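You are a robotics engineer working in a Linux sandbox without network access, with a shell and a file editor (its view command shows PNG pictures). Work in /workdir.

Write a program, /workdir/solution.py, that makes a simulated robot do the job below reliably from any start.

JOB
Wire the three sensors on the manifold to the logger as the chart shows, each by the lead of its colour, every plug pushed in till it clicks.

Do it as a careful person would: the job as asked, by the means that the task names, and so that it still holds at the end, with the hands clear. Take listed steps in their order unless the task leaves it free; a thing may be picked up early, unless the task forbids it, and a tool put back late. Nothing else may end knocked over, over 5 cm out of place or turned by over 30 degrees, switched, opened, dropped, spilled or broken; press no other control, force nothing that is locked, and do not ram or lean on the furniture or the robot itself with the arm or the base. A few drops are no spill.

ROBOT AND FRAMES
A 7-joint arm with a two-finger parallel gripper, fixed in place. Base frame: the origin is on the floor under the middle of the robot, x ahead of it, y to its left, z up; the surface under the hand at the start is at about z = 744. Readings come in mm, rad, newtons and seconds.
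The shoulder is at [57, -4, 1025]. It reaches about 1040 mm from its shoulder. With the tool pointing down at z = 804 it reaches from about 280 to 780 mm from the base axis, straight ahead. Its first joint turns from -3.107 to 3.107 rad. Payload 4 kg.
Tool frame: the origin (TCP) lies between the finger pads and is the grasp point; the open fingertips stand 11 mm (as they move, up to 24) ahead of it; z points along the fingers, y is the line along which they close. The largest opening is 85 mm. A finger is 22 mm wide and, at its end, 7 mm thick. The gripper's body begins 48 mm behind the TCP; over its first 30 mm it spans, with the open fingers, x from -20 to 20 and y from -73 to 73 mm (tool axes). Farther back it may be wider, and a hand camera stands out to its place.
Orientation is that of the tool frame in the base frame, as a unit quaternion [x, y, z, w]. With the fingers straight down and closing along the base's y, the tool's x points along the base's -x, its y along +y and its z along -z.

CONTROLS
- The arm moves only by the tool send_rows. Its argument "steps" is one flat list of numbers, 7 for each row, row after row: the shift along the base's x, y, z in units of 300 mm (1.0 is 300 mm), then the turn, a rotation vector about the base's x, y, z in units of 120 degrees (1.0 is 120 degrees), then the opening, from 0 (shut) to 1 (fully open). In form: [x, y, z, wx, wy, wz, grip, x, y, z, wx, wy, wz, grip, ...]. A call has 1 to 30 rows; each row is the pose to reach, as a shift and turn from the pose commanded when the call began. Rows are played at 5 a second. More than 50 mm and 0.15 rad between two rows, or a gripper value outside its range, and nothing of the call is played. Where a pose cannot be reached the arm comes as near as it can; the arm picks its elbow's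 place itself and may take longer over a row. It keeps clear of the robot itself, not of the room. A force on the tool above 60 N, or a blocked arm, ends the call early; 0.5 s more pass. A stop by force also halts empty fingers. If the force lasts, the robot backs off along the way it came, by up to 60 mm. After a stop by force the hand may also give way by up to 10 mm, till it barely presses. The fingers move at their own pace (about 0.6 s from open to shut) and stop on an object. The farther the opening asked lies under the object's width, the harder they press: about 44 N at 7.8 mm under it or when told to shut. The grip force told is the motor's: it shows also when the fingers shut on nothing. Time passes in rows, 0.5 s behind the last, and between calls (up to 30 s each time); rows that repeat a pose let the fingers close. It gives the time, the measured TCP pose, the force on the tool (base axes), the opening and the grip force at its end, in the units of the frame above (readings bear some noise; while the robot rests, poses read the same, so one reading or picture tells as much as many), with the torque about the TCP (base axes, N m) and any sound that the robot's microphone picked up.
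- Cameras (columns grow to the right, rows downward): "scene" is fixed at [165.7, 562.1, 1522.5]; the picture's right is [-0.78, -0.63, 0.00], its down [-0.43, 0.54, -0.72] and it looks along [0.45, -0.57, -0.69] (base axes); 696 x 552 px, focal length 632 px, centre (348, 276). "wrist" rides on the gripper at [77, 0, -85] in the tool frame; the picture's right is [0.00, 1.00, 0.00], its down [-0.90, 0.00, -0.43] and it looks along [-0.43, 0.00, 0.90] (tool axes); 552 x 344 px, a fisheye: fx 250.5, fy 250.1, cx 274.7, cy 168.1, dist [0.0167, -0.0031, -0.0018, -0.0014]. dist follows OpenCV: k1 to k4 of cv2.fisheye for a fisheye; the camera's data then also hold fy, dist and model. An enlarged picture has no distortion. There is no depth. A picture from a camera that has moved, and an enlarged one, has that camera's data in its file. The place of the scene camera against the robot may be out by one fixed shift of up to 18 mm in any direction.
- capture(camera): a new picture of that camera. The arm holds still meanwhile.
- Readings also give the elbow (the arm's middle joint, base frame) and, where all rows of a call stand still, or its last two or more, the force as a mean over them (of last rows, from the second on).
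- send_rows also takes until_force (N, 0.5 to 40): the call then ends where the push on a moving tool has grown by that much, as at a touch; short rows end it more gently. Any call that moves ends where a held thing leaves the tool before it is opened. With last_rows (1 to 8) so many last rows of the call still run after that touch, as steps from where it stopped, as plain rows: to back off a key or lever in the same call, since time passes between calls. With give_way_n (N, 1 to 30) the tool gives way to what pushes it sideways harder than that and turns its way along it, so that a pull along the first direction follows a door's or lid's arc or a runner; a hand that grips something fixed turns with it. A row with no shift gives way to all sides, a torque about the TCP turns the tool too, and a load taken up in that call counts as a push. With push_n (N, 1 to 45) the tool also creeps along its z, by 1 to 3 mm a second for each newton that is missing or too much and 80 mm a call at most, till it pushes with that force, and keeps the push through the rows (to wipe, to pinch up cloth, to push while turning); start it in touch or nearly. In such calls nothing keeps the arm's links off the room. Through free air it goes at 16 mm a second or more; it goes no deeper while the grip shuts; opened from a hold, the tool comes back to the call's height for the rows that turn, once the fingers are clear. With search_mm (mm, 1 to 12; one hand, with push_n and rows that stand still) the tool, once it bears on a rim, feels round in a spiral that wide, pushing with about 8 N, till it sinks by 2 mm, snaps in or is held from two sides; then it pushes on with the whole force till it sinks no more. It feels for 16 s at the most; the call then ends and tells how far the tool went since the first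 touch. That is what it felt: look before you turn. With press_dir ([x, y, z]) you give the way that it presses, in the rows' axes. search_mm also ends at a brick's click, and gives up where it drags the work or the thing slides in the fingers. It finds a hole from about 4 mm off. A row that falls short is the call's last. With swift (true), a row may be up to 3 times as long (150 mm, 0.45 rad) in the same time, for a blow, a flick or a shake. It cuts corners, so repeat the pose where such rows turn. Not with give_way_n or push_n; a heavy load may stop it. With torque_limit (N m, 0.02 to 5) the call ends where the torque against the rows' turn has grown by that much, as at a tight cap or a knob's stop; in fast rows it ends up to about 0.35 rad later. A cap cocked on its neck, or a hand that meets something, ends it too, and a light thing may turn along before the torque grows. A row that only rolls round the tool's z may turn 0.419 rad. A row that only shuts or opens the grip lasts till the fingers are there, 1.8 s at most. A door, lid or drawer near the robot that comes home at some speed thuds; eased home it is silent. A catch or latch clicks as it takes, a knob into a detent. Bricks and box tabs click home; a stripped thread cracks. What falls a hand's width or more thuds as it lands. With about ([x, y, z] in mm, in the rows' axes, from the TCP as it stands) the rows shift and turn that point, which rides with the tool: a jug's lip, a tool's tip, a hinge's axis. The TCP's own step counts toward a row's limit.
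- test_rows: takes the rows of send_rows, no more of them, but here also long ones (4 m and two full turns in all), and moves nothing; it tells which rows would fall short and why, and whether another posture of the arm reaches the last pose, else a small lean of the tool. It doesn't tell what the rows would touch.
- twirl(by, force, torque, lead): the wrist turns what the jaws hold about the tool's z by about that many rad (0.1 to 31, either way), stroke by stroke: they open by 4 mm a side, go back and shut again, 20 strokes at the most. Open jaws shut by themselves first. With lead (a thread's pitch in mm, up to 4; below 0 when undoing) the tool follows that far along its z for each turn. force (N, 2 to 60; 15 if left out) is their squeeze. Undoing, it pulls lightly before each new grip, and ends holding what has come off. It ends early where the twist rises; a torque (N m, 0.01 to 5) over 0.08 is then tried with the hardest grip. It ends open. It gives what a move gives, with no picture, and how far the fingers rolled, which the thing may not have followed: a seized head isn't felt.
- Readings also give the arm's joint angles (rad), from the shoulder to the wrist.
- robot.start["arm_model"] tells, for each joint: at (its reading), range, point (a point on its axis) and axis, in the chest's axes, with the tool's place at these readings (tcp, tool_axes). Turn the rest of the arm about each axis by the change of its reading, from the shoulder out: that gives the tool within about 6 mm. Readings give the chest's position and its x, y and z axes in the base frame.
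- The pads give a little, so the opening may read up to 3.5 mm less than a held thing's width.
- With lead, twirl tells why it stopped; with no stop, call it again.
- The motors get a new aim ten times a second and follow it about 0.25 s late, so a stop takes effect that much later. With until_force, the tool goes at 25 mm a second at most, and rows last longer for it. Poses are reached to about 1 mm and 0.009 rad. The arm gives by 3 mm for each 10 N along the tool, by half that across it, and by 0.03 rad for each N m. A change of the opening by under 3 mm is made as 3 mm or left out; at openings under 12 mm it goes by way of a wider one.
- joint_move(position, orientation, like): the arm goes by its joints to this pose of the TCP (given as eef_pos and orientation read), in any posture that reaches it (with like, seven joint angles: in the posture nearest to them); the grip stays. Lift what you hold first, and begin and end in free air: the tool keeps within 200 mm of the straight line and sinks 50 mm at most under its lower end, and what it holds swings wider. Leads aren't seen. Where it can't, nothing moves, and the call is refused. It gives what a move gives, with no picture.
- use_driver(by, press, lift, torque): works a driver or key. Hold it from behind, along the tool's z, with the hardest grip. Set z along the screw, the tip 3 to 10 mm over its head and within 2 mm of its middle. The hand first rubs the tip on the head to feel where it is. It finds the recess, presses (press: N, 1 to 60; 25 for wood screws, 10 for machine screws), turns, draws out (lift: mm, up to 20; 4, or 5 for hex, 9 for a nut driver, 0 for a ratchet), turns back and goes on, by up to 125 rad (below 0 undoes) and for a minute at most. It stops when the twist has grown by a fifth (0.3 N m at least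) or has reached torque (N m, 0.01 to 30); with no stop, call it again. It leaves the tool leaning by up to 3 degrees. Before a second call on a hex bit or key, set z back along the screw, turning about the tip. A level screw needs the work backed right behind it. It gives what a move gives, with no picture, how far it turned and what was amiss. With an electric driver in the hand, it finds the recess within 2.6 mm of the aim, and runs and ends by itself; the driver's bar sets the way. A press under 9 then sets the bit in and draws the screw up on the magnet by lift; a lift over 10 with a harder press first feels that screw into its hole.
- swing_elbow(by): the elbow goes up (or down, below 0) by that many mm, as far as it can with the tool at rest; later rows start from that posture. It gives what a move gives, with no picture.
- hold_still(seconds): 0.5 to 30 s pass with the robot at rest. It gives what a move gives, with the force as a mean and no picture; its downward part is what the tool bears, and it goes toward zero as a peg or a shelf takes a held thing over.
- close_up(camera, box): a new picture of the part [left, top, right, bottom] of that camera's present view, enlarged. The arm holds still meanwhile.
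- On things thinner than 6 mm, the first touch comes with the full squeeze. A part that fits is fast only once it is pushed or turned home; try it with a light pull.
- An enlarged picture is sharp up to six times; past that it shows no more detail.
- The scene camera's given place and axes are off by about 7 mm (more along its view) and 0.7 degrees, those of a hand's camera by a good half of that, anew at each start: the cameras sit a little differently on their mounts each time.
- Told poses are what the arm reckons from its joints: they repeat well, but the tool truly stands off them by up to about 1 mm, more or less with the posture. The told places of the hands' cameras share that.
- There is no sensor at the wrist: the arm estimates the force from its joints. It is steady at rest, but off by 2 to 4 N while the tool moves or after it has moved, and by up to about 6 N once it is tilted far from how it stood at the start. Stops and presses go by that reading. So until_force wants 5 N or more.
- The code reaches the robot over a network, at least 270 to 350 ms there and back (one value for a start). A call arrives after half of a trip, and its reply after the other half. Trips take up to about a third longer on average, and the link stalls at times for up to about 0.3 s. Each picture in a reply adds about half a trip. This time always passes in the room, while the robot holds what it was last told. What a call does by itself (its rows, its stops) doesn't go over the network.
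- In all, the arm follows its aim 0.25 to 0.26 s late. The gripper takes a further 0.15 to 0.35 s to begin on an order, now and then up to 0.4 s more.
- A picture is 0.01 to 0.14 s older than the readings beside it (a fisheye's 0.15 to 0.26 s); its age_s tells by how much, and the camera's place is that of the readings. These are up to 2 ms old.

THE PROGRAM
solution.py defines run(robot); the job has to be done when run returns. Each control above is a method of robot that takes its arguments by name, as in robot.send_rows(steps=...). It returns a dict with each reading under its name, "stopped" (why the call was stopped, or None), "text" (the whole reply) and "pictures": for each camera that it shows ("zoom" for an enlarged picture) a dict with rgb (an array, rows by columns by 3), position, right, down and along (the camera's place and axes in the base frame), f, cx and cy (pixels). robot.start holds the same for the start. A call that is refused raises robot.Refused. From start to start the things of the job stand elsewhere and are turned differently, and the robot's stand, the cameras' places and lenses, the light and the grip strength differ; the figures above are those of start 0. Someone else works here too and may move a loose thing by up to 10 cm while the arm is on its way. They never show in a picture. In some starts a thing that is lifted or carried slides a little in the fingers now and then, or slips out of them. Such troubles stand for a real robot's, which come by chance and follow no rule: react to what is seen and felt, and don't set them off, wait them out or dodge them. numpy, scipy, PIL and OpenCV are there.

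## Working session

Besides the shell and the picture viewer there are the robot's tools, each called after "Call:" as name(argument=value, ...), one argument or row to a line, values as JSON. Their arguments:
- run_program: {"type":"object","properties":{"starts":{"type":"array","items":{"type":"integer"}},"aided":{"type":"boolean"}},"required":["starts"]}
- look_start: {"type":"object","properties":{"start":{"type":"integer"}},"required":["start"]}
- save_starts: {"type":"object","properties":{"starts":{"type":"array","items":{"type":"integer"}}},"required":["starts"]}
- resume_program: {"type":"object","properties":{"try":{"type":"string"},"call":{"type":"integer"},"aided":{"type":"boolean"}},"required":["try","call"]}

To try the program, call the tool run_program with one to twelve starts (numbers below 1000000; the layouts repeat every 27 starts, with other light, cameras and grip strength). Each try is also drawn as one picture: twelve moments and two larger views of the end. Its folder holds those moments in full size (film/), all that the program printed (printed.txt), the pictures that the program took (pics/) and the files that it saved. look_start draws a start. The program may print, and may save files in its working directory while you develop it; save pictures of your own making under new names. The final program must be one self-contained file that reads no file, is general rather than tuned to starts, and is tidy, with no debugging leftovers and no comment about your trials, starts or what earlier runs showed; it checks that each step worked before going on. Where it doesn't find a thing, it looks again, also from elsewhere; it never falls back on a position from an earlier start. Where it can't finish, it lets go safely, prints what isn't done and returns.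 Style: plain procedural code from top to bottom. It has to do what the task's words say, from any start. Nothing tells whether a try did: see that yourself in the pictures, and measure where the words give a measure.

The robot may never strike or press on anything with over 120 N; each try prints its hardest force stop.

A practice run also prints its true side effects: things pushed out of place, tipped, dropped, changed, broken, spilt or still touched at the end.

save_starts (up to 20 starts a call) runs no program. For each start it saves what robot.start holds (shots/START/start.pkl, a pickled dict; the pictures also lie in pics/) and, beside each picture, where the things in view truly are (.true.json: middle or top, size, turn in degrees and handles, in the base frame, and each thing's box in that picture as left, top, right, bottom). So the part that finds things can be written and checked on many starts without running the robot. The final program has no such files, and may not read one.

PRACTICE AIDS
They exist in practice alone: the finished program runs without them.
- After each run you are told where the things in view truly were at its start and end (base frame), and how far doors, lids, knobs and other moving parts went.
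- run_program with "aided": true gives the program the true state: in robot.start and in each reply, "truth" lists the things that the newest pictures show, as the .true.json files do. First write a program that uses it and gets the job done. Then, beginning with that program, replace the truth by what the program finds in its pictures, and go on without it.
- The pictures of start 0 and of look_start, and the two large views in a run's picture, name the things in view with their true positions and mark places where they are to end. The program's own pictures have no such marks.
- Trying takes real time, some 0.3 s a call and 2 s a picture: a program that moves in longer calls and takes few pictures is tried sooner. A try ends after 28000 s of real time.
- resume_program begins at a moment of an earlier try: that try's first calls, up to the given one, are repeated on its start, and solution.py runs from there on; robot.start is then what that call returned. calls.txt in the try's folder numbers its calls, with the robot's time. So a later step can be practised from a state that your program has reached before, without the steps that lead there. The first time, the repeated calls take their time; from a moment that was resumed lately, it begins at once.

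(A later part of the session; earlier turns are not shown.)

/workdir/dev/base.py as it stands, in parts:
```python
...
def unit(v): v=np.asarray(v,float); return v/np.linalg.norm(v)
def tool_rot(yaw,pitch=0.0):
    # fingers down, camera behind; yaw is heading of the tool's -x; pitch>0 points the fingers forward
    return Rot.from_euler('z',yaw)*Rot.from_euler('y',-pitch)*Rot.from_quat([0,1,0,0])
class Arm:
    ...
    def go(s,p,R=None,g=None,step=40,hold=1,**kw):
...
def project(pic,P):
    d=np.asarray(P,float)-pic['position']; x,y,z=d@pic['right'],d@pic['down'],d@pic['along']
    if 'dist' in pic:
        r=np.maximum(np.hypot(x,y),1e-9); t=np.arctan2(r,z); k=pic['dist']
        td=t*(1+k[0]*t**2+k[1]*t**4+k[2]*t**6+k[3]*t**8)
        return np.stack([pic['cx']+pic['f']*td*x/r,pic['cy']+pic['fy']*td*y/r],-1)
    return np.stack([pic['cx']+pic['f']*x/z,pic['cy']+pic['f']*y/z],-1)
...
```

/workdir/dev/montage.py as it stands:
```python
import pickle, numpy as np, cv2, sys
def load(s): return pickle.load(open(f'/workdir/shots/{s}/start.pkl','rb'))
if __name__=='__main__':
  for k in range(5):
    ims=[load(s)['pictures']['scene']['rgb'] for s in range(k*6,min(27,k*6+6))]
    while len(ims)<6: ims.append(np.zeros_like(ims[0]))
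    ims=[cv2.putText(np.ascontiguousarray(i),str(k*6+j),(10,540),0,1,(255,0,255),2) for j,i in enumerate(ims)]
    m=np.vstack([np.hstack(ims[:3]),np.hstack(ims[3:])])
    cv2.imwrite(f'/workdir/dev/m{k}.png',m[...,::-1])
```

Call:
run_program(
  starts=[0],
  aided=true,
)

```text
start 0: the program ran to its end; ended at 163 s after 94 calls; force stops 0; side effects: none; picture: runs/007_start0/film.png
truly, at the start (base frame, mm): red calibration lead middle [435.0, 183.0, 744.0]; red sensor plug middle [652.0, 430.0, 755.0], turned -100.0 degrees; red logger plug middle [467.0, -154.0, 753.0], turned -117.0 degrees; yellow calibration lead middle [512.0, 114.0, 747.0]; yellow sensor plug middle [619.0, 313.0, 755.0], turned -89.0 degrees; yellow logger plug middle [601.0, -38.0, 753.0], turned -52.0 degrees; blue calibration lead middle [495.0, 127.0, 750.0]; blue sensor plug middle [577.0, 198.0, 756.0], turned -105.0 degrees; blue logger plug middle [575.0, 53.0, 753.0], turned -70.0 degrees
truly, at the end (base frame, mm): red calibration lead middle [435.0, 183.0, 744.0]; red sensor plug middle [652.0, 430.0, 755.0], turned -100.0 degrees; red logger plug middle [467.0, -154.0, 753.0], turned -117.0 degrees; yellow calibration lead middle [529.0, 107.0, 753.0]; yellow sensor plug middle [682.0, 274.0, 784.0], turned -94.0 degrees; yellow logger plug middle [601.0, -38.0, 753.0], turned -55.0 degrees; blue calibration lead middle [549.0, 83.0, 758.0]; blue sensor plug middle [586.0, 194.0, 755.0], turned -78.0 degrees; blue logger plug middle [657.0, -15.0, 785.0], turned -95.0 degrees
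 False
try 1 0 -> 2.4 1.7 0.1 [-1.3, -0.3, 0.0] False
try 2 0 -> 1.9 1.7 -0.0 [-5.2, 2.6, 0.8] False
try 3 0 -> 1.6 2.3 -0.5 [-2.9, 0.8, 2.6] False
try 0 1 -> -0.2 -0.0 1.2 [1.3, 0.1, 2.6] True
try 0 2 -> -0.1 0.3 1.5 [0.8, 1.2, 0.6] True
try 0 -1 -> 1.4 0.9 -0.5 [-5.6, 2.0, 0.9] False
try 0 -2 -> 0.1 0.3 -2.3 [0.1, 0.1, 0.3] True
try 0 -3 -> -0.0 -0.0 -2.8 [0.1, -1.0, 1.4] True
try 3 2 -> -0.1 3.0 1.5 [0.3, 0.5, -0.5] True
  T [646.0, -12.0, 787.0] -94.0 91
search 72.4 [655.1, -13.8, 804.2] F [-0.8, 0.9, 1.5] 17.6 stopped in row 6: it sank and bears again, or is held from two sides; the commanded pose is now the measured one  ['the tool went since the first touch: [11.9, -1.8, -1.0]']
  T [655.0, -15.0, 786.0] -95.0 87
push 75.3 [658.6, -13.9, 802.6] F [-32.3, 2.8, 9.3] 17.6  snap []
  T [657.0, -15.0, 785.0] -95.0 90
relax 77.9 [658.9, -14.0, 802.5] F [-3.6, 1.2, 0.6] 17.6   []
open 79.9 [659.0, -14.0, 802.7] F [2.0, 1.3, 1.3] 32.0   []
[649.  -14.  882.7]
up 81.9 [651.4, -14.6, 884.0] F [1.9, 1.5, 0.5] 32.0   []
  T [657.0, -15.0, 785.0] -95.0 90
down 87.5 [612.9, 313.0, 772.8] F [1.2, 1.5, -0.4] 54.0   []
  T [619.0, 313.0, 755.0] -89.0 90
shut 89.6 [612.9, 313.0, 772.9] F [1.6, 1.8, 0.4] 30.0   []
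  T [619.0, 313.0, 756.0] -89.0 90
pre 93.3 [628.4, 278.8, 803.8] F [-0.5, 1.8, 1.9] 30.0   []
  T [635.0, 277.0, 786.0] -95.0 90
face at [663.2 275.9 803.7]
try 0 -1 -> 2.6 0.1 -1.7 [-2.5, 2.1, -0.5] False
try 1 -1 -> 2.1 0.7 -1.3 [-0.7, 0.6, -0.1] True
try 2 -1 -> 2.0 0.8 -1.4 [0.0, -0.1, -0.6] True
try 3 -1 -> -0.0 3.1 -0.5 [2.0, 1.1, 2.2] True
try 0 1 -> 2.3 -0.1 -1.2 [-1.6, 2.2, -1.0] False
try 0 2 -> 0.0 0.1 1.8 [0.4, 0.2, 0.5] True
try 0 -2 -> 1.6 0.5 -1.3 [-0.1, 0.2, 1.6] True
try 0 -3 -> 1.6 0.6 -1.5 [-0.8, -0.6, 0.1] True
try 0 -4 -> 0.0 -0.3 -4.1 [-1.2, 0.8, 0.2] True
try 3 2 -> -0.0 4.5 1.8 [-5.4, 2.7, 0.7] False
  T [670.0, 279.0, 788.0] -95.0 90
search 153.1 [672.7, 274.8, 803.8] F [0.9, -1.9, 1.4] 30.0 stopped in row 6: it sank and bears again, or is held from two sides; the commanded pose is now the measured one  ['the tool went since the first touch: [9.2, -5.5, -1.2]']
  T [678.0, 274.0, 786.0] -93.0 87
push 156.0 [678.2, 275.4, 802.3] F [-40.3, -5.4, 10.9] 30.0  snap []
  T [682.0, 274.0, 785.0] -94.0 90
relax 158.6 [677.6, 275.0, 801.9] F [-1.7, 2.0, -1.4] 30.0   []
open 160.4 [677.7, 274.9, 802.1] F [1.1, 0.8, 1.0] 43.6   []
[667.7 274.9 882.1]
up 162.4 [669.1, 274.0, 883.7] F [1.2, 0.6, 0.7] 43.6   []
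  T [682.0, 274.0, 784.0] -94.0 91
```

```bash
cd /workdir; head -32 $(ls -d runs/* | tail -1)/printed.txt | cut -c1-400
```

```text
down 4.3 [572.0, 51.4, 770.8] F [0.9, 0.5, 2.4] 42.4   []
  T [575.0, 53.0, 753.0] -70.0 90
shut 6.3 [571.8, 51.5, 771.1] F [1.0, 0.2, 2.0] 17.6   []
  T [575.0, 52.0, 753.0] -70.0 90
pre 10.2 [608.3, -11.7, 803.0] F [0.9, 1.7, 0.9] 17.6   []
  T [611.0, -12.0, 785.0] -94.0 90
face at [643.  -14.8 803.3]
try 0 0 -> 2.2 1.1 -0.4 [-4.7, 2.3, 0.4] False
try 1 0 -> 2.4 1.7 0.1 [-1.3, -0.3, 0.0] False
try 2 0 -> 1.9 1.7 -0.0 [-5.2, 2.6, 0.8] False
try 3 0 -> 1.6 2.3 -0.5 [-2.9, 0.8, 2.6] False
try 0 1 -> -0.2 -0.0 1.2 [1.3, 0.1, 2.6] True
try 0 2 -> -0.1 0.3 1.5 [0.8, 1.2, 0.6] True
try 0 -1 -> 1.4 0.9 -0.5 [-5.6, 2.0, 0.9] False
try 0 -2 -> 0.1 0.3 -2.3 [0.1, 0.1, 0.3] True
try 0 -3 -> -0.0 -0.0 -2.8 [0.1, -1.0, 1.4] True
try 3 2 -> -0.1 3.0 1.5 [0.3, 0.5, -0.5] True
  T [646.0, -12.0, 787.0] -94.0 91
search 72.4 [655.1, -13.8, 804.2] F [-0.8, 0.9, 1.5] 17.6 stopped in row 6: it sank and bears again, or is held from two sides; the commanded pose is now the measured one  ['the tool went since the first touch: [11.9, -1.8, -1.0]']
  T [655.0, -15.0, 786.0] -95.0 87
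push 75.3 [658.6, -13.9, 802.6] F [-32.3, 2.8, 9.3] 17.6  snap []
  T [657.0, -15.0, 785.0] -95.0 90
relax 77.9 [658.9, -14.0, 802.5] F [-3.6, 1.2, 0.6] 17.6   []
open 79.9 [659.0, -14.0, 802.7] F [2.0, 1.3, 1.3] 32.0   []
[649.  -14.  882.7]
up 81.9 [651.4, -14.6, 884.0] F [1.9, 1.5, 0.5] 32.0   []
  T [657.0, -15.0, 785.0] -95.0 90
down 87.5 [612.9, 313.0, 772.8] F [1.2, 1.5, -0.4] 54.0   []
  T [619.0, 313.0, 755.0] -89.0 90
shut 89.6 [612.9, 313.0, 772.9] F [1.6, 1.8, 0.4] 30.0   []
  T [619.0, 313.0, 756.0] -89.0 90
pre 93.3 [628.4, 278.8, 803.8] F [-0.5, 1.8, 1.9] 30.0   []
```

```bash
cd /workdir/dev; cat > kin.py <<'E'
import numpy as np, pickle
from base import *
from scipy.optimize import least_squares
def fk(m,q):
    R=np.eye(3); t=np.zeros(3); pts=[]
    for a,p,ax,qi in zip(m['at'],m['point'],m['axis'],q):
        p=np.array(p); Ri=Rot.from_rotvec(unit(ax)*(qi-a)).as_matrix(); pts.append(R@p+t)
        t=t+R@(p-Ri@p); R=R@Ri
    return R@np.array(m['tcp'])+t, R@np.array(m['tool_axes']).T, np.array(pts)
if __name__=='__main__':
    for s in range(0,27):
        d=pickle.load(open(f'/workdir/shots/{s}/start.pkl','rb')); print(s,np.round(d['joint angles'],2),np.round(d['elbow']),d['chest position'])
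    m=d['arm_model']; p,R,pts=fk(m,np.zeros(7)); print(p.round(),R.round(2),pts.round())
    for q0 in ([0,0.5,0,1.5,0,1.1,1.57],[0,0.5,0,1.5,0,1.1,-1.57]):
        p,R,pts=fk(m,q0); print(p.round(),R.round(2).tolist())
E
python3 kin.py
```

```text
0 [-0.67  0.56 -1.34  1.35  0.55  1.64  2.55] [ 225. -144. 1384.] [-0.0, -0.1, 1024.7]
1 [ 0.28  0.48 -0.41  1.27  0.19  1.43  2.46] [ 245.   48. 1400.] [-0.0, -0.0, 1024.8]
2 [-0.16  0.46  0.56  1.28 -0.24  1.46 -2.44] [ 248.  -36. 1399.] [0.0, -0.1, 1024.7]
3 [ 0.94  0.27 -0.01  1.47  0.    1.4   2.2 ] [ 131.   88. 1430.] [0.0, 0.1, 1024.6]
4 [ 0.51  0.46 -0.18  1.27  0.08  1.42  2.46] [ 225.   85. 1403.] [-0.0, 0.0, 1024.8]
5 [ 0.14  0.48  0.7   1.36 -0.31  1.4  -2.59] [ 259.   21. 1395.] [0.1, 0.0, 1024.8]
6 [ 2.15 -0.74  1.35  1.46  0.74  1.8   2.47] [ 223. -227. 1340.] [0.1, 0.0, 1025.0]
7 [-0.21  0.3   0.57  1.4  -0.16  1.49 -2.37] [ 183.  -33. 1426.] [-0.1, -0.1, 1025.0]
8 [-0.26  0.47  0.53  1.3  -0.23  1.44 -2.37] [ 245.  -57. 1399.] [-0.2, 0.2, 1024.9]
9 [ 1.25  0.29 -0.01  1.41  0.    1.44  1.88] [ 102.  112. 1428.] [0.0, -0.2, 1024.8]
10 [ 2.07 -0.76  1.39  1.55  0.75  1.71  2.52] [ 206. -245. 1334.] [-0.1, 0.0, 1024.6]
11 [ 2.08 -0.73  1.41  1.57  0.73  1.68  2.51] [ 205. -236. 1342.] [0.0, 0.0, 1024.7]
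12 [-0.09  0.38 -0.76  1.39  0.26  1.47  2.49] [ 210.  -21. 1417.] [0.0, 0.1, 1024.9]
13 [-0.03  0.21  0.31  1.4  -0.06  1.55 -2.8 ] [ 149.   -8. 1436.] [0.1, 0.1, 1024.7]
14 [-0.05  0.31 -0.69  1.56  0.2   1.35  2.48] [ 185.  -13. 1427.] [0.1, -0.0, 1024.7]
15 [-0.6   0.41 -1.16  1.44  0.38  1.52  2.6 ] [ 189. -100. 1413.] [-0.0, 0.2, 1024.8]
16 [ 0.75  0.27 -0.06  1.47  0.02  1.4   2.33] [ 146.   73. 1430.] [-0.2, 0.2, 1024.7]
17 [-0.83  0.72 -1.64  1.51  0.72  1.66  2.38] [ 236. -209. 1345.] [-0.0, 0.0, 1024.7]
18 [ 0.79  0.24 -0.03  1.64  0.01  1.26  2.32] [ 133.   66. 1434.] [-0.1, 0.0, 1024.9]
19 [-1.96 -0.48 -1.26  1.56 -0.47  1.72 -2.48] [ 127.  190. 1395.] [-0.1, 0.3, 1024.9]
20 [ 0.4   0.47 -0.3   1.26  0.14  1.43  2.44] [ 235.   69. 1401.] [0.0, -0.0, 1024.7]
21 [-0.78  0.5  -1.51  1.56  0.5   1.55  2.41] [ 192. -145. 1397.] [-0.1, -0.0, 1024.6]
22 [-0.23  0.23  0.48  1.34 -0.1   1.59 -2.45] [ 155.  -29. 1434.] [-0.1, -0.1, 1024.9]
23 [-0.41  0.22  0.43  1.37 -0.09  1.58 -2.32] [ 144.  -42. 1435.] [0.0, 0.0, 1024.9]
24 [-0.2   0.43  0.52  1.42 -0.21  1.35 -2.41] [ 232.  -42. 1406.] [-0.0, -0.0, 1024.8]
25 [ 1.21  0.09 -0.    1.55  0.    1.5   1.94] [  78.   33. 1444.] [0.1, 0.1, 1024.9]
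26 [-0.43  0.46  0.43  1.22 -0.18  1.5  -2.31] [ 229.  -84. 1401.] [0.0, -0.1, 1024.9]
[6.000e+01 1.000e+00 1.045e+03] [[-1. -0. -0.]
 [ 0. -1.  0.]
 [-0.  0.  1.]] [[  60.    0. -128.]
 [  60.   -5.   -0.]
 [  60.  -12.  210.]
 [  60.   -5.  421.]
 [  60.    1.  629.]
 [  60.    1.  735.]
 [  60.    1.  903.]]
[560.   1. -71.] [[0.0, 1.0, 0.04], [1.0, -0.0, 0.0], [0.0, 0.04, -1.0]]
[561.   1. -71.] [[0.0, -1.0, 0.04], [-1.0, -0.0, 0.0], [-0.0, -0.04, -1.0]]
```

```bash
cd /workdir/dev; cat > t3.py <<'E'
from kin import *
d=pickle.load(open('/workdir/shots/0/start.pkl','rb')); m=d['arm_model']; C=np.array(d['chest position'])
def ik(p,R,q0,q3=None):
    def f(q):
        P,RR,_=fk(m,q); return np.r_[P+C-p,200*Rot.from_matrix(RR@R.as_matrix().T).as_rotvec(),(q[2]-q3)*50]
    s=least_squares(f,q0); return s.x.round(2),round(s.cost,2),(fk(m,s.x)[2][3]+C).round()
for r,z,pitch in ((480,1150,0.85),(500,1150,1.0),(520,1100,1.0),(560,1150,1.0),(560,1100,0.85),(480,1035,0.26)):
    for q3 in (-0.8,-1.2): print(r,z,pitch,ik(np.array([r,0,z]),tool_rot(0,pitch),[-0.7,0.6,-1.2,1.5,-2.3,-0.5,-0.7],q3))
E
python3 t3.py
```

```text
480 1150 0.85 (array([-1.57, -0.61, -0.76,  2.07, -4.3 , -1.08,  1.12]), np.float64(1.66), array([  52.,  246., 1366.]))
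480 1150 0.85 (array([-1.57, -0.6 , -0.79,  2.06, -4.28, -1.06,  1.1 ]), np.float64(223.59), array([  52.,  240., 1370.]))
500 1150 1.0 (array([-1.57, -0.62, -0.79,  2.19, -1.4 ,  0.97, -1.81]), np.float64(0.05), array([  53.,  248., 1364.]))
500 1150 1.0 (array([-1.57, -0.61, -0.82,  2.18, -4.54, -0.94,  1.32]), np.float64(193.04), array([  52.,  243., 1368.]))
520 1100 1.0 (array([-1.  , -0.21, -0.8 ,  2.29, -1.63,  0.25, -1.52]), np.float64(0.0), array([   4.,   73., 1435.]))
520 1100 1.0 (array([-1.57, -0.46, -1.05,  2.28, -1.62,  0.68, -1.58]), np.float64(30.7), array([  51.,  192., 1399.]))
560 1150 1.0 (array([-0.95, -0.15, -0.8 ,  2.08, -0.87,  0.24, -2.3 ]), np.float64(0.0), array([  14.,   51., 1440.]))
560 1150 1.0 (array([-1.57, -0.39, -1.11,  2.07, -4.49, -0.61,  1.25]), np.float64(11.14), array([  51.,  165., 1412.]))
560 1100 0.85 (array([-0.83, -0.02, -0.8 ,  2.05, -3.26, -0.26,  0.12]), np.float64(0.0), array([  46.,    4., 1445.]))
560 1100 0.85 (array([-1.25, -0.02, -1.2 ,  2.04, -3.33, -0.26,  0.2 ]), np.float64(0.0), array([  47.,   10., 1445.]))
480 1035 0.26 (array([-0.69,  0.18, -0.8 ,  1.8 , -2.96, -0.97, -0.17]), np.float64(0.0), array([ 108.,  -50., 1440.]))
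480 1035 0.26 (array([-0.96,  0.29, -1.2 ,  1.79, -2.76, -1.01, -0.36]), np.float64(0.0), array([ 118.,  -99., 1430.]))
```

```bash
cd /workdir; cat dev/base.py > solution.py; cat >> solution.py <<'E'
def run(robot):
    a=Arm(robot)
    def sync(o): a.p=np.array(o['eef_pos']); a.R=Rot.from_quat(o['orientation']); return o
    def at(az,r,z): return np.array([57+r*np.cos(az),r*np.sin(az),z])
    az=0.4
    try:
        o=sync(robot.joint_move(position=at(az,520,1100).tolist(),orientation=tool_rot(az,0.85).as_quat().tolist(),like=[az-1.2,0.3,-1.5,1.9,-2.0,-0.4,-1.0]))
        print('jm',o['time_s'],o['joint angles'],o['elbow'],o['stopped'])
    except robot.Refused as e:
        print('refused',e); return
    for az,r,z,rel,pitch in ((0.4,420,1035,0,0.26),(0.0,560,900,0,0.3),(0.0,560,900,1.2,0.2),(0.0,560,900,-1.2,0.2),(0.9,760,900,-0.7,0.35),(0.9,620,900,-1.8,0.35),(0.9,620,900,0.5,0.35),(-0.4,400,900,0.5,0.2),(-0.4,400,900,-1,0.2),(-0.1,640,900,0,0.7),(0.4,500,900,0,0.2)):
        p=at(az,r,z); R=tool_rot(az+rel,pitch); t=o['time_s']
        o=sync(a.go(p,R)); print(az,r,rel,'t',round(o['time_s']-t,1),np.round(o['joint angles'],1).tolist(),'err',round(np.linalg.norm(a.p-p),1),round((a.R*R.inv()).magnitude(),3),(o['stopped'] or '')[:80])
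E
```

```text
(no output)
```

Call:
run_program(
  starts=[6,19,2],
)

```text
start 6: the program ran to its end; ended at 51 s after 12 calls; force stops 0; side effects: none; picture: runs/008_start6/film.png
truly, at the start (base frame, mm): red calibration lead middle [337.0, 230.0, 675.0]; red sensor plug middle [416.0, 509.0, 745.0], turned -94.0 degrees; red logger plug middle [463.0, -26.0, 743.0], turned -89.0 degrees; yellow calibration lead middle [478.0, 265.0, 736.0]; yellow sensor plug middle [519.0, 518.0, 744.0], turned -56.0 degrees; yellow logger plug middle [609.0, 135.0, 742.0], turned -43.0 degrees; blue calibration lead middle [476.0, 257.0, 736.0]; blue sensor plug middle [549.0, 368.0, 744.0], turned -85.0 degrees; blue logger plug middle [551.0, 175.0, 742.0], turned -66.0 degrees
truly, at the end (base frame, mm): red calibration lead middle [337.0, 230.0, 675.0]; red sensor plug middle [416.0, 509.0, 745.0], turned -94.0 degrees; red logger plug middle [463.0, -26.0, 743.0], turned -89.0 degrees; yellow calibration lead middle [478.0, 265.0, 736.0]; yellow sensor plug middle [519.0, 518.0, 744.0], turned -56.0 degrees; yellow logger plug middle [609.0, 135.0, 742.0], turned -43.0 degrees; blue calibration lead middle [476.0, 257.0, 736.0]; blue sensor plug middle [549.0, 368.0, 744.0], turned -85.0 degrees; blue logger plug middle [551.0, 175.0, 742.0], turned -66.0 degrees
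jm 12.4 [-0.901, 0.298, -1.562, 2.007, -2.07, -0.445, -0.958] [123.8, -98.9, 1429.1] None
0.4 420 0 t 2.1 [-0.7, 0.5, -1.5, 1.8, -2.5, -1.2, -0.7] err 0.3 0.008 
0.0 560 0 t 2.6 [-0.6, 0.8, -1.1, 1.7, -2.1, -0.9, -0.8] err 1.0 0.002 
0.0 560 1.2 t 3.1 [-0.7, 1.1, -1.4, 1.4, -2.2, -1.3, 0.6] err 0.6 0.004 
0.0 560 -1.2 t 4.9 [-0.3, 0.8, -0.7, 1.4, -2.4, -1.2, -1.8] err 0.9 0.006 
0.9 760 -0.7 t 4.4 [0.8, 1.2, -0.9, 0.6, -2.1, -1.4, -1.1] err 1.4 0.004 
0.9 620 -1.8 t 2.8 [0.8, 1.1, -0.7, 0.8, -2.2, -1.6, -2.3] err 0.7 0.006 
0.9 620 0.5 t 4.7 [0.2, 1.1, -1.4, 1.4, -2.0, -1.1, -0.2] err 0.8 0.007 
-0.4 400 0.5 t 4.5 [-1.4, 0.8, -1.5, 2.0, -2.1, -1.0, -0.4] err 1.0 0.006 
-0.4 400 -1 t 3.4 [-1.0, 0.5, -1.0, 2.0, -2.3, -1.0, -1.8] err 0.7 0.006 
-0.1 640 0 t 3.3 [-0.7, 0.8, -0.9, 1.8, -1.4, -0.6, -1.4] err 0.5 0.003 
0.4 500 0 t 2.8 [-0.3, 0.8, -1.2, 1.8, -2.2, -1.0, -0.8] err 0.7 0.002

start 19: the program ran to its end; ended at 47 s after 12 calls; force stops 0; side effects: none; picture: runs/008_start19/film.png
truly, at the start (base frame, mm): red calibration lead middle [371.0, 312.0, 752.0]; red sensor plug middle [423.0, 633.0, 761.0], turned -64.0 degrees; red logger plug middle [555.0, 66.0, 759.0], turned -73.0 degrees; yellow calibration lead middle [405.0, 270.0, 752.0]; yellow sensor plug middle [478.0, 464.0, 761.0], turned -83.0 degrees; yellow logger plug middle [530.0, 152.0, 759.0], turned -45.0 degrees; blue calibration lead middle [454.0, 303.0, 753.0]; blue sensor plug middle [519.0, 355.0, 761.0], turned -132.0 degrees; blue logger plug middle [545.0, 206.0, 759.0], turned -98.0 degrees
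truly, at the end (base frame, mm): red calibration lead middle [371.0, 312.0, 752.0]; red sensor plug middle [423.0, 633.0, 761.0], turned -64.0 degrees; red logger plug middle [555.0, 66.0, 759.0], turned -73.0 degrees; yellow calibration lead middle [405.0, 270.0, 752.0]; yellow sensor plug middle [478.0, 464.0, 761.0], turned -83.0 degrees; yellow logger plug middle [530.0, 152.0, 759.0], turned -45.0 degrees; blue calibration lead middle [454.0, 303.0, 753.0]; blue sensor plug middle [519.0, 355.0, 761.0], turned -132.0 degrees; blue logger plug middle [545.0, 206.0, 759.0], turned -98.0 degrees
jm 8.2 [-0.892, 0.304, -1.566, 2.002, -2.072, -0.464, -0.962] [125.9, -101.1, 1428.0] None
0.4 420 0 t 2.0 [-0.7, 0.5, -1.6, 1.8, -2.5, -1.2, -0.7] err 1.0 0.005 
0.0 560 0 t 2.5 [-0.6, 0.8, -1.1, 1.7, -2.1, -0.9, -0.8] err 1.4 0.008 
0.0 560 1.2 t 3.0 [-0.7, 1.1, -1.4, 1.4, -2.2, -1.3, 0.6] err 1.3 0.004 
0.0 560 -1.2 t 5.1 [-0.3, 0.8, -0.8, 1.4, -2.4, -1.2, -1.8] err 0.7 0.003 
0.9 760 -0.7 t 4.2 [0.8, 1.2, -0.9, 0.6, -2.0, -1.4, -1.1] err 0.6 0.007 
0.9 620 -1.8 t 2.8 [0.8, 1.1, -0.7, 0.8, -2.2, -1.6, -2.3] err 0.6 0.007 
0.9 620 0.5 t 4.7 [0.2, 1.1, -1.3, 1.4, -2.0, -1.1, -0.2] err 0.4 0.006 
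-0.4 400 0.5 t 4.5 [-1.4, 0.9, -1.5, 2.0, -2.1, -1.0, -0.4] err 1.0 0.004 
-0.4 400 -1 t 3.4 [-1.0, 0.5, -1.0, 2.0, -2.3, -1.0, -1.9] err 0.8 0.007 
-0.1 640 0 t 3.3 [-0.7, 0.8, -0.9, 1.8, -1.4, -0.6, -1.4] err 1.2 0.005 
0.4 500 0 t 2.8 [-0.3, 0.8, -1.2, 1.8, -2.1, -1.1, -0.8] err 1.4 0.004

start 2: the program ran to its end; ended at 49 s after 12 calls; force stops 0; side effects: none; picture: runs/008_start2/film.png
truly, at the start (base frame, mm): red calibration lead middle [377.0, 220.0, 744.0]; red sensor plug middle [466.0, 512.0, 754.0], turned -81.0 degrees; red logger plug middle [547.0, -32.0, 751.0], turned -81.0 degrees; yellow calibration lead middle [329.0, 275.0, 746.0]; yellow sensor plug middle [400.0, 451.0, 754.0], turned -116.0 degrees; yellow logger plug middle [444.0, 49.0, 751.0], turned -122.0 degrees; blue calibration lead middle [447.0, 225.0, 745.0]; blue sensor plug middle [544.0, 326.0, 754.0], turned -94.0 degrees; blue logger plug middle [496.0, 101.0, 751.0], turned -101.0 degrees
truly, at the end (base frame, mm): red calibration lead middle [377.0, 220.0, 744.0]; red sensor plug middle [466.0, 512.0, 754.0], turned -81.0 degrees; red logger plug middle [547.0, -32.0, 751.0], turned -81.0 degrees; yellow calibration lead middle [329.0, 275.0, 746.0]; yellow sensor plug middle [400.0, 451.0, 754.0], turned -116.0 degrees; yellow logger plug middle [444.0, 49.0, 751.0], turned -122.0 degrees; blue calibration lead middle [447.0, 225.0, 745.0]; blue sensor plug middle [544.0, 326.0, 754.0], turned -94.0 degrees; blue logger plug middle [496.0, 101.0, 751.0], turned -101.0 degrees
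jm 10.2 [-0.888, 0.297, -1.552, 2.0, -2.084, -0.452, -0.949] [125.0, -97.9, 1428.8] None
0.4 420 0 t 2.1 [-0.7, 0.5, -1.6, 1.8, -2.5, -1.2, -0.7] err 0.8 0.004 
0.0 560 0 t 2.4 [-0.6, 0.8, -1.1, 1.7, -2.1, -0.9, -0.8] err 1.0 0.004 
0.0 560 1.2 t 3.1 [-0.7, 1.1, -1.4, 1.4, -2.2, -1.3, 0.6] err 0.5 0.005 
0.0 560 -1.2 t 4.8 [-0.3, 0.8, -0.8, 1.4, -2.4, -1.2, -1.8] err 0.2 0.009 
0.9 760 -0.7 t 4.5 [0.8, 1.2, -0.9, 0.6, -2.0, -1.4, -1.1] err 0.5 0.004 
0.9 620 -1.8 t 2.8 [0.8, 1.1, -0.7, 0.8, -2.2, -1.6, -2.3] err 0.5 0.003 
0.9 620 0.5 t 4.7 [0.2, 1.1, -1.4, 1.4, -2.0, -1.1, -0.2] err 0.4 0.007 
-0.4 400 0.5 t 4.4 [-1.4, 0.8, -1.5, 2.0, -2.1, -1.0, -0.4] err 0.9 0.006 
-0.4 400 -1 t 3.5 [-1.0, 0.6, -1.0, 2.0, -2.3, -1.0, -1.9] err 0.5 0.008 
-0.1 640 0 t 3.3 [-0.7, 0.8, -0.9, 1.8, -1.4, -0.6, -1.4] err 0.6 0.007 
0.4 500 0 t 2.8 [-0.3, 0.8, -1.2, 1.8, -2.1, -1.1, -0.8] err 1.2 0.003
```

```bash
cd /workdir/dev; cat > t4.py <<'E'
from det import *; import json
from montage import load
st={}
for s in range(27):
    d=load(s)
    for cam in ('scene','wrist'):
        p=d['pictures'][cam]; T=json.load(open(f'/workdir/shots/{s}/pics/000_{cam}.true.json'))['things']
        hsv=cv2.cvtColor(cv2.GaussianBlur(p['rgb'],(0,0),0.8).astype(np.float32)/255,cv2.COLOR_RGB2HSV)
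        for t in T:
            if 'sensor plug' not in t['name']: continue
            l,tp,r,b=t['box']; h=hsv[max(0,tp):b,max(0,l):r].reshape(-1,3)
            if len(h)<150: continue
            h=h[h[:,2]>0.15]; k=np.argsort(-h[:,1])[:len(h)//4]; x=h[k]; x[:,0]=(x[:,0]+60)%360-60
            st.setdefault((t['name'].split()[0],cam),[]).append(np.median(x,0))
        c=np.array([t['centre'] for t in T if 'plug' in t['name']])
        if len(c)>2:
            u,v=project(p,c.mean(0)).astype(int); w=40 if cam=='scene' else 25
            st.setdefault(('table',cam),[]).append(np.median(hsv[max(0,v-w):v+w,max(0,u-w):u+w].reshape(-1,3),0))
np.set_printoptions(suppress=True,linewidth=200)
for k,v in sorted(st.items()): v=np.array(v); print(k,len(v),'H',np.percentile(v[:,0],[0,10,50,90,100]).round(),'S',np.percentile(v[:,1],[0,10,50,90,100]).round(2),'V',np.percentile(v[:,2],[0,10,50,90,100]).round(2))
E
python3 t4.py
```

```text
('blue', 'scene') 27 H [209. 211. 216. 221. 222.] S [0.64 0.65 0.71 0.8  0.81] V [0.37 0.41 0.48 0.62 0.64]
('blue', 'wrist') 27 H [211. 212. 216. 220. 223.] S [0.58 0.61 0.69 0.75 0.8 ] V [0.37 0.4  0.51 0.59 0.72]
('red', 'scene') 27 H [-7. -1.  5. 10. 13.] S [0.74 0.78 0.83 0.91 0.96] V [0.43 0.47 0.6  0.73 0.92]
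('red', 'wrist') 26 H [-2. -1.  5. 12. 46.] S [0.4  0.7  0.79 0.84 0.91] V [0.43 0.48 0.57 0.77 0.91]
('table', 'scene') 27 H [17. 35. 46. 64. 86.] S [0.1  0.14 0.25 0.37 0.4 ] V [0.44 0.52 0.67 0.8  0.85]
('table', 'wrist') 27 H [25. 36. 45. 65. 72.] S [0.1  0.14 0.24 0.32 0.43] V [0.46 0.52 0.66 0.84 0.98]
('yellow', 'scene') 27 H [38. 40. 44. 49. 52.] S [0.84 0.86 0.92 0.98 0.99] V [0.53 0.61 0.75 0.88 0.95]
('yellow', 'wrist') 27 H [38. 40. 45. 50. 53.] S [0.71 0.78 0.87 0.94 0.99] V [0.51 0.62 0.69 0.86 1.  ]
```

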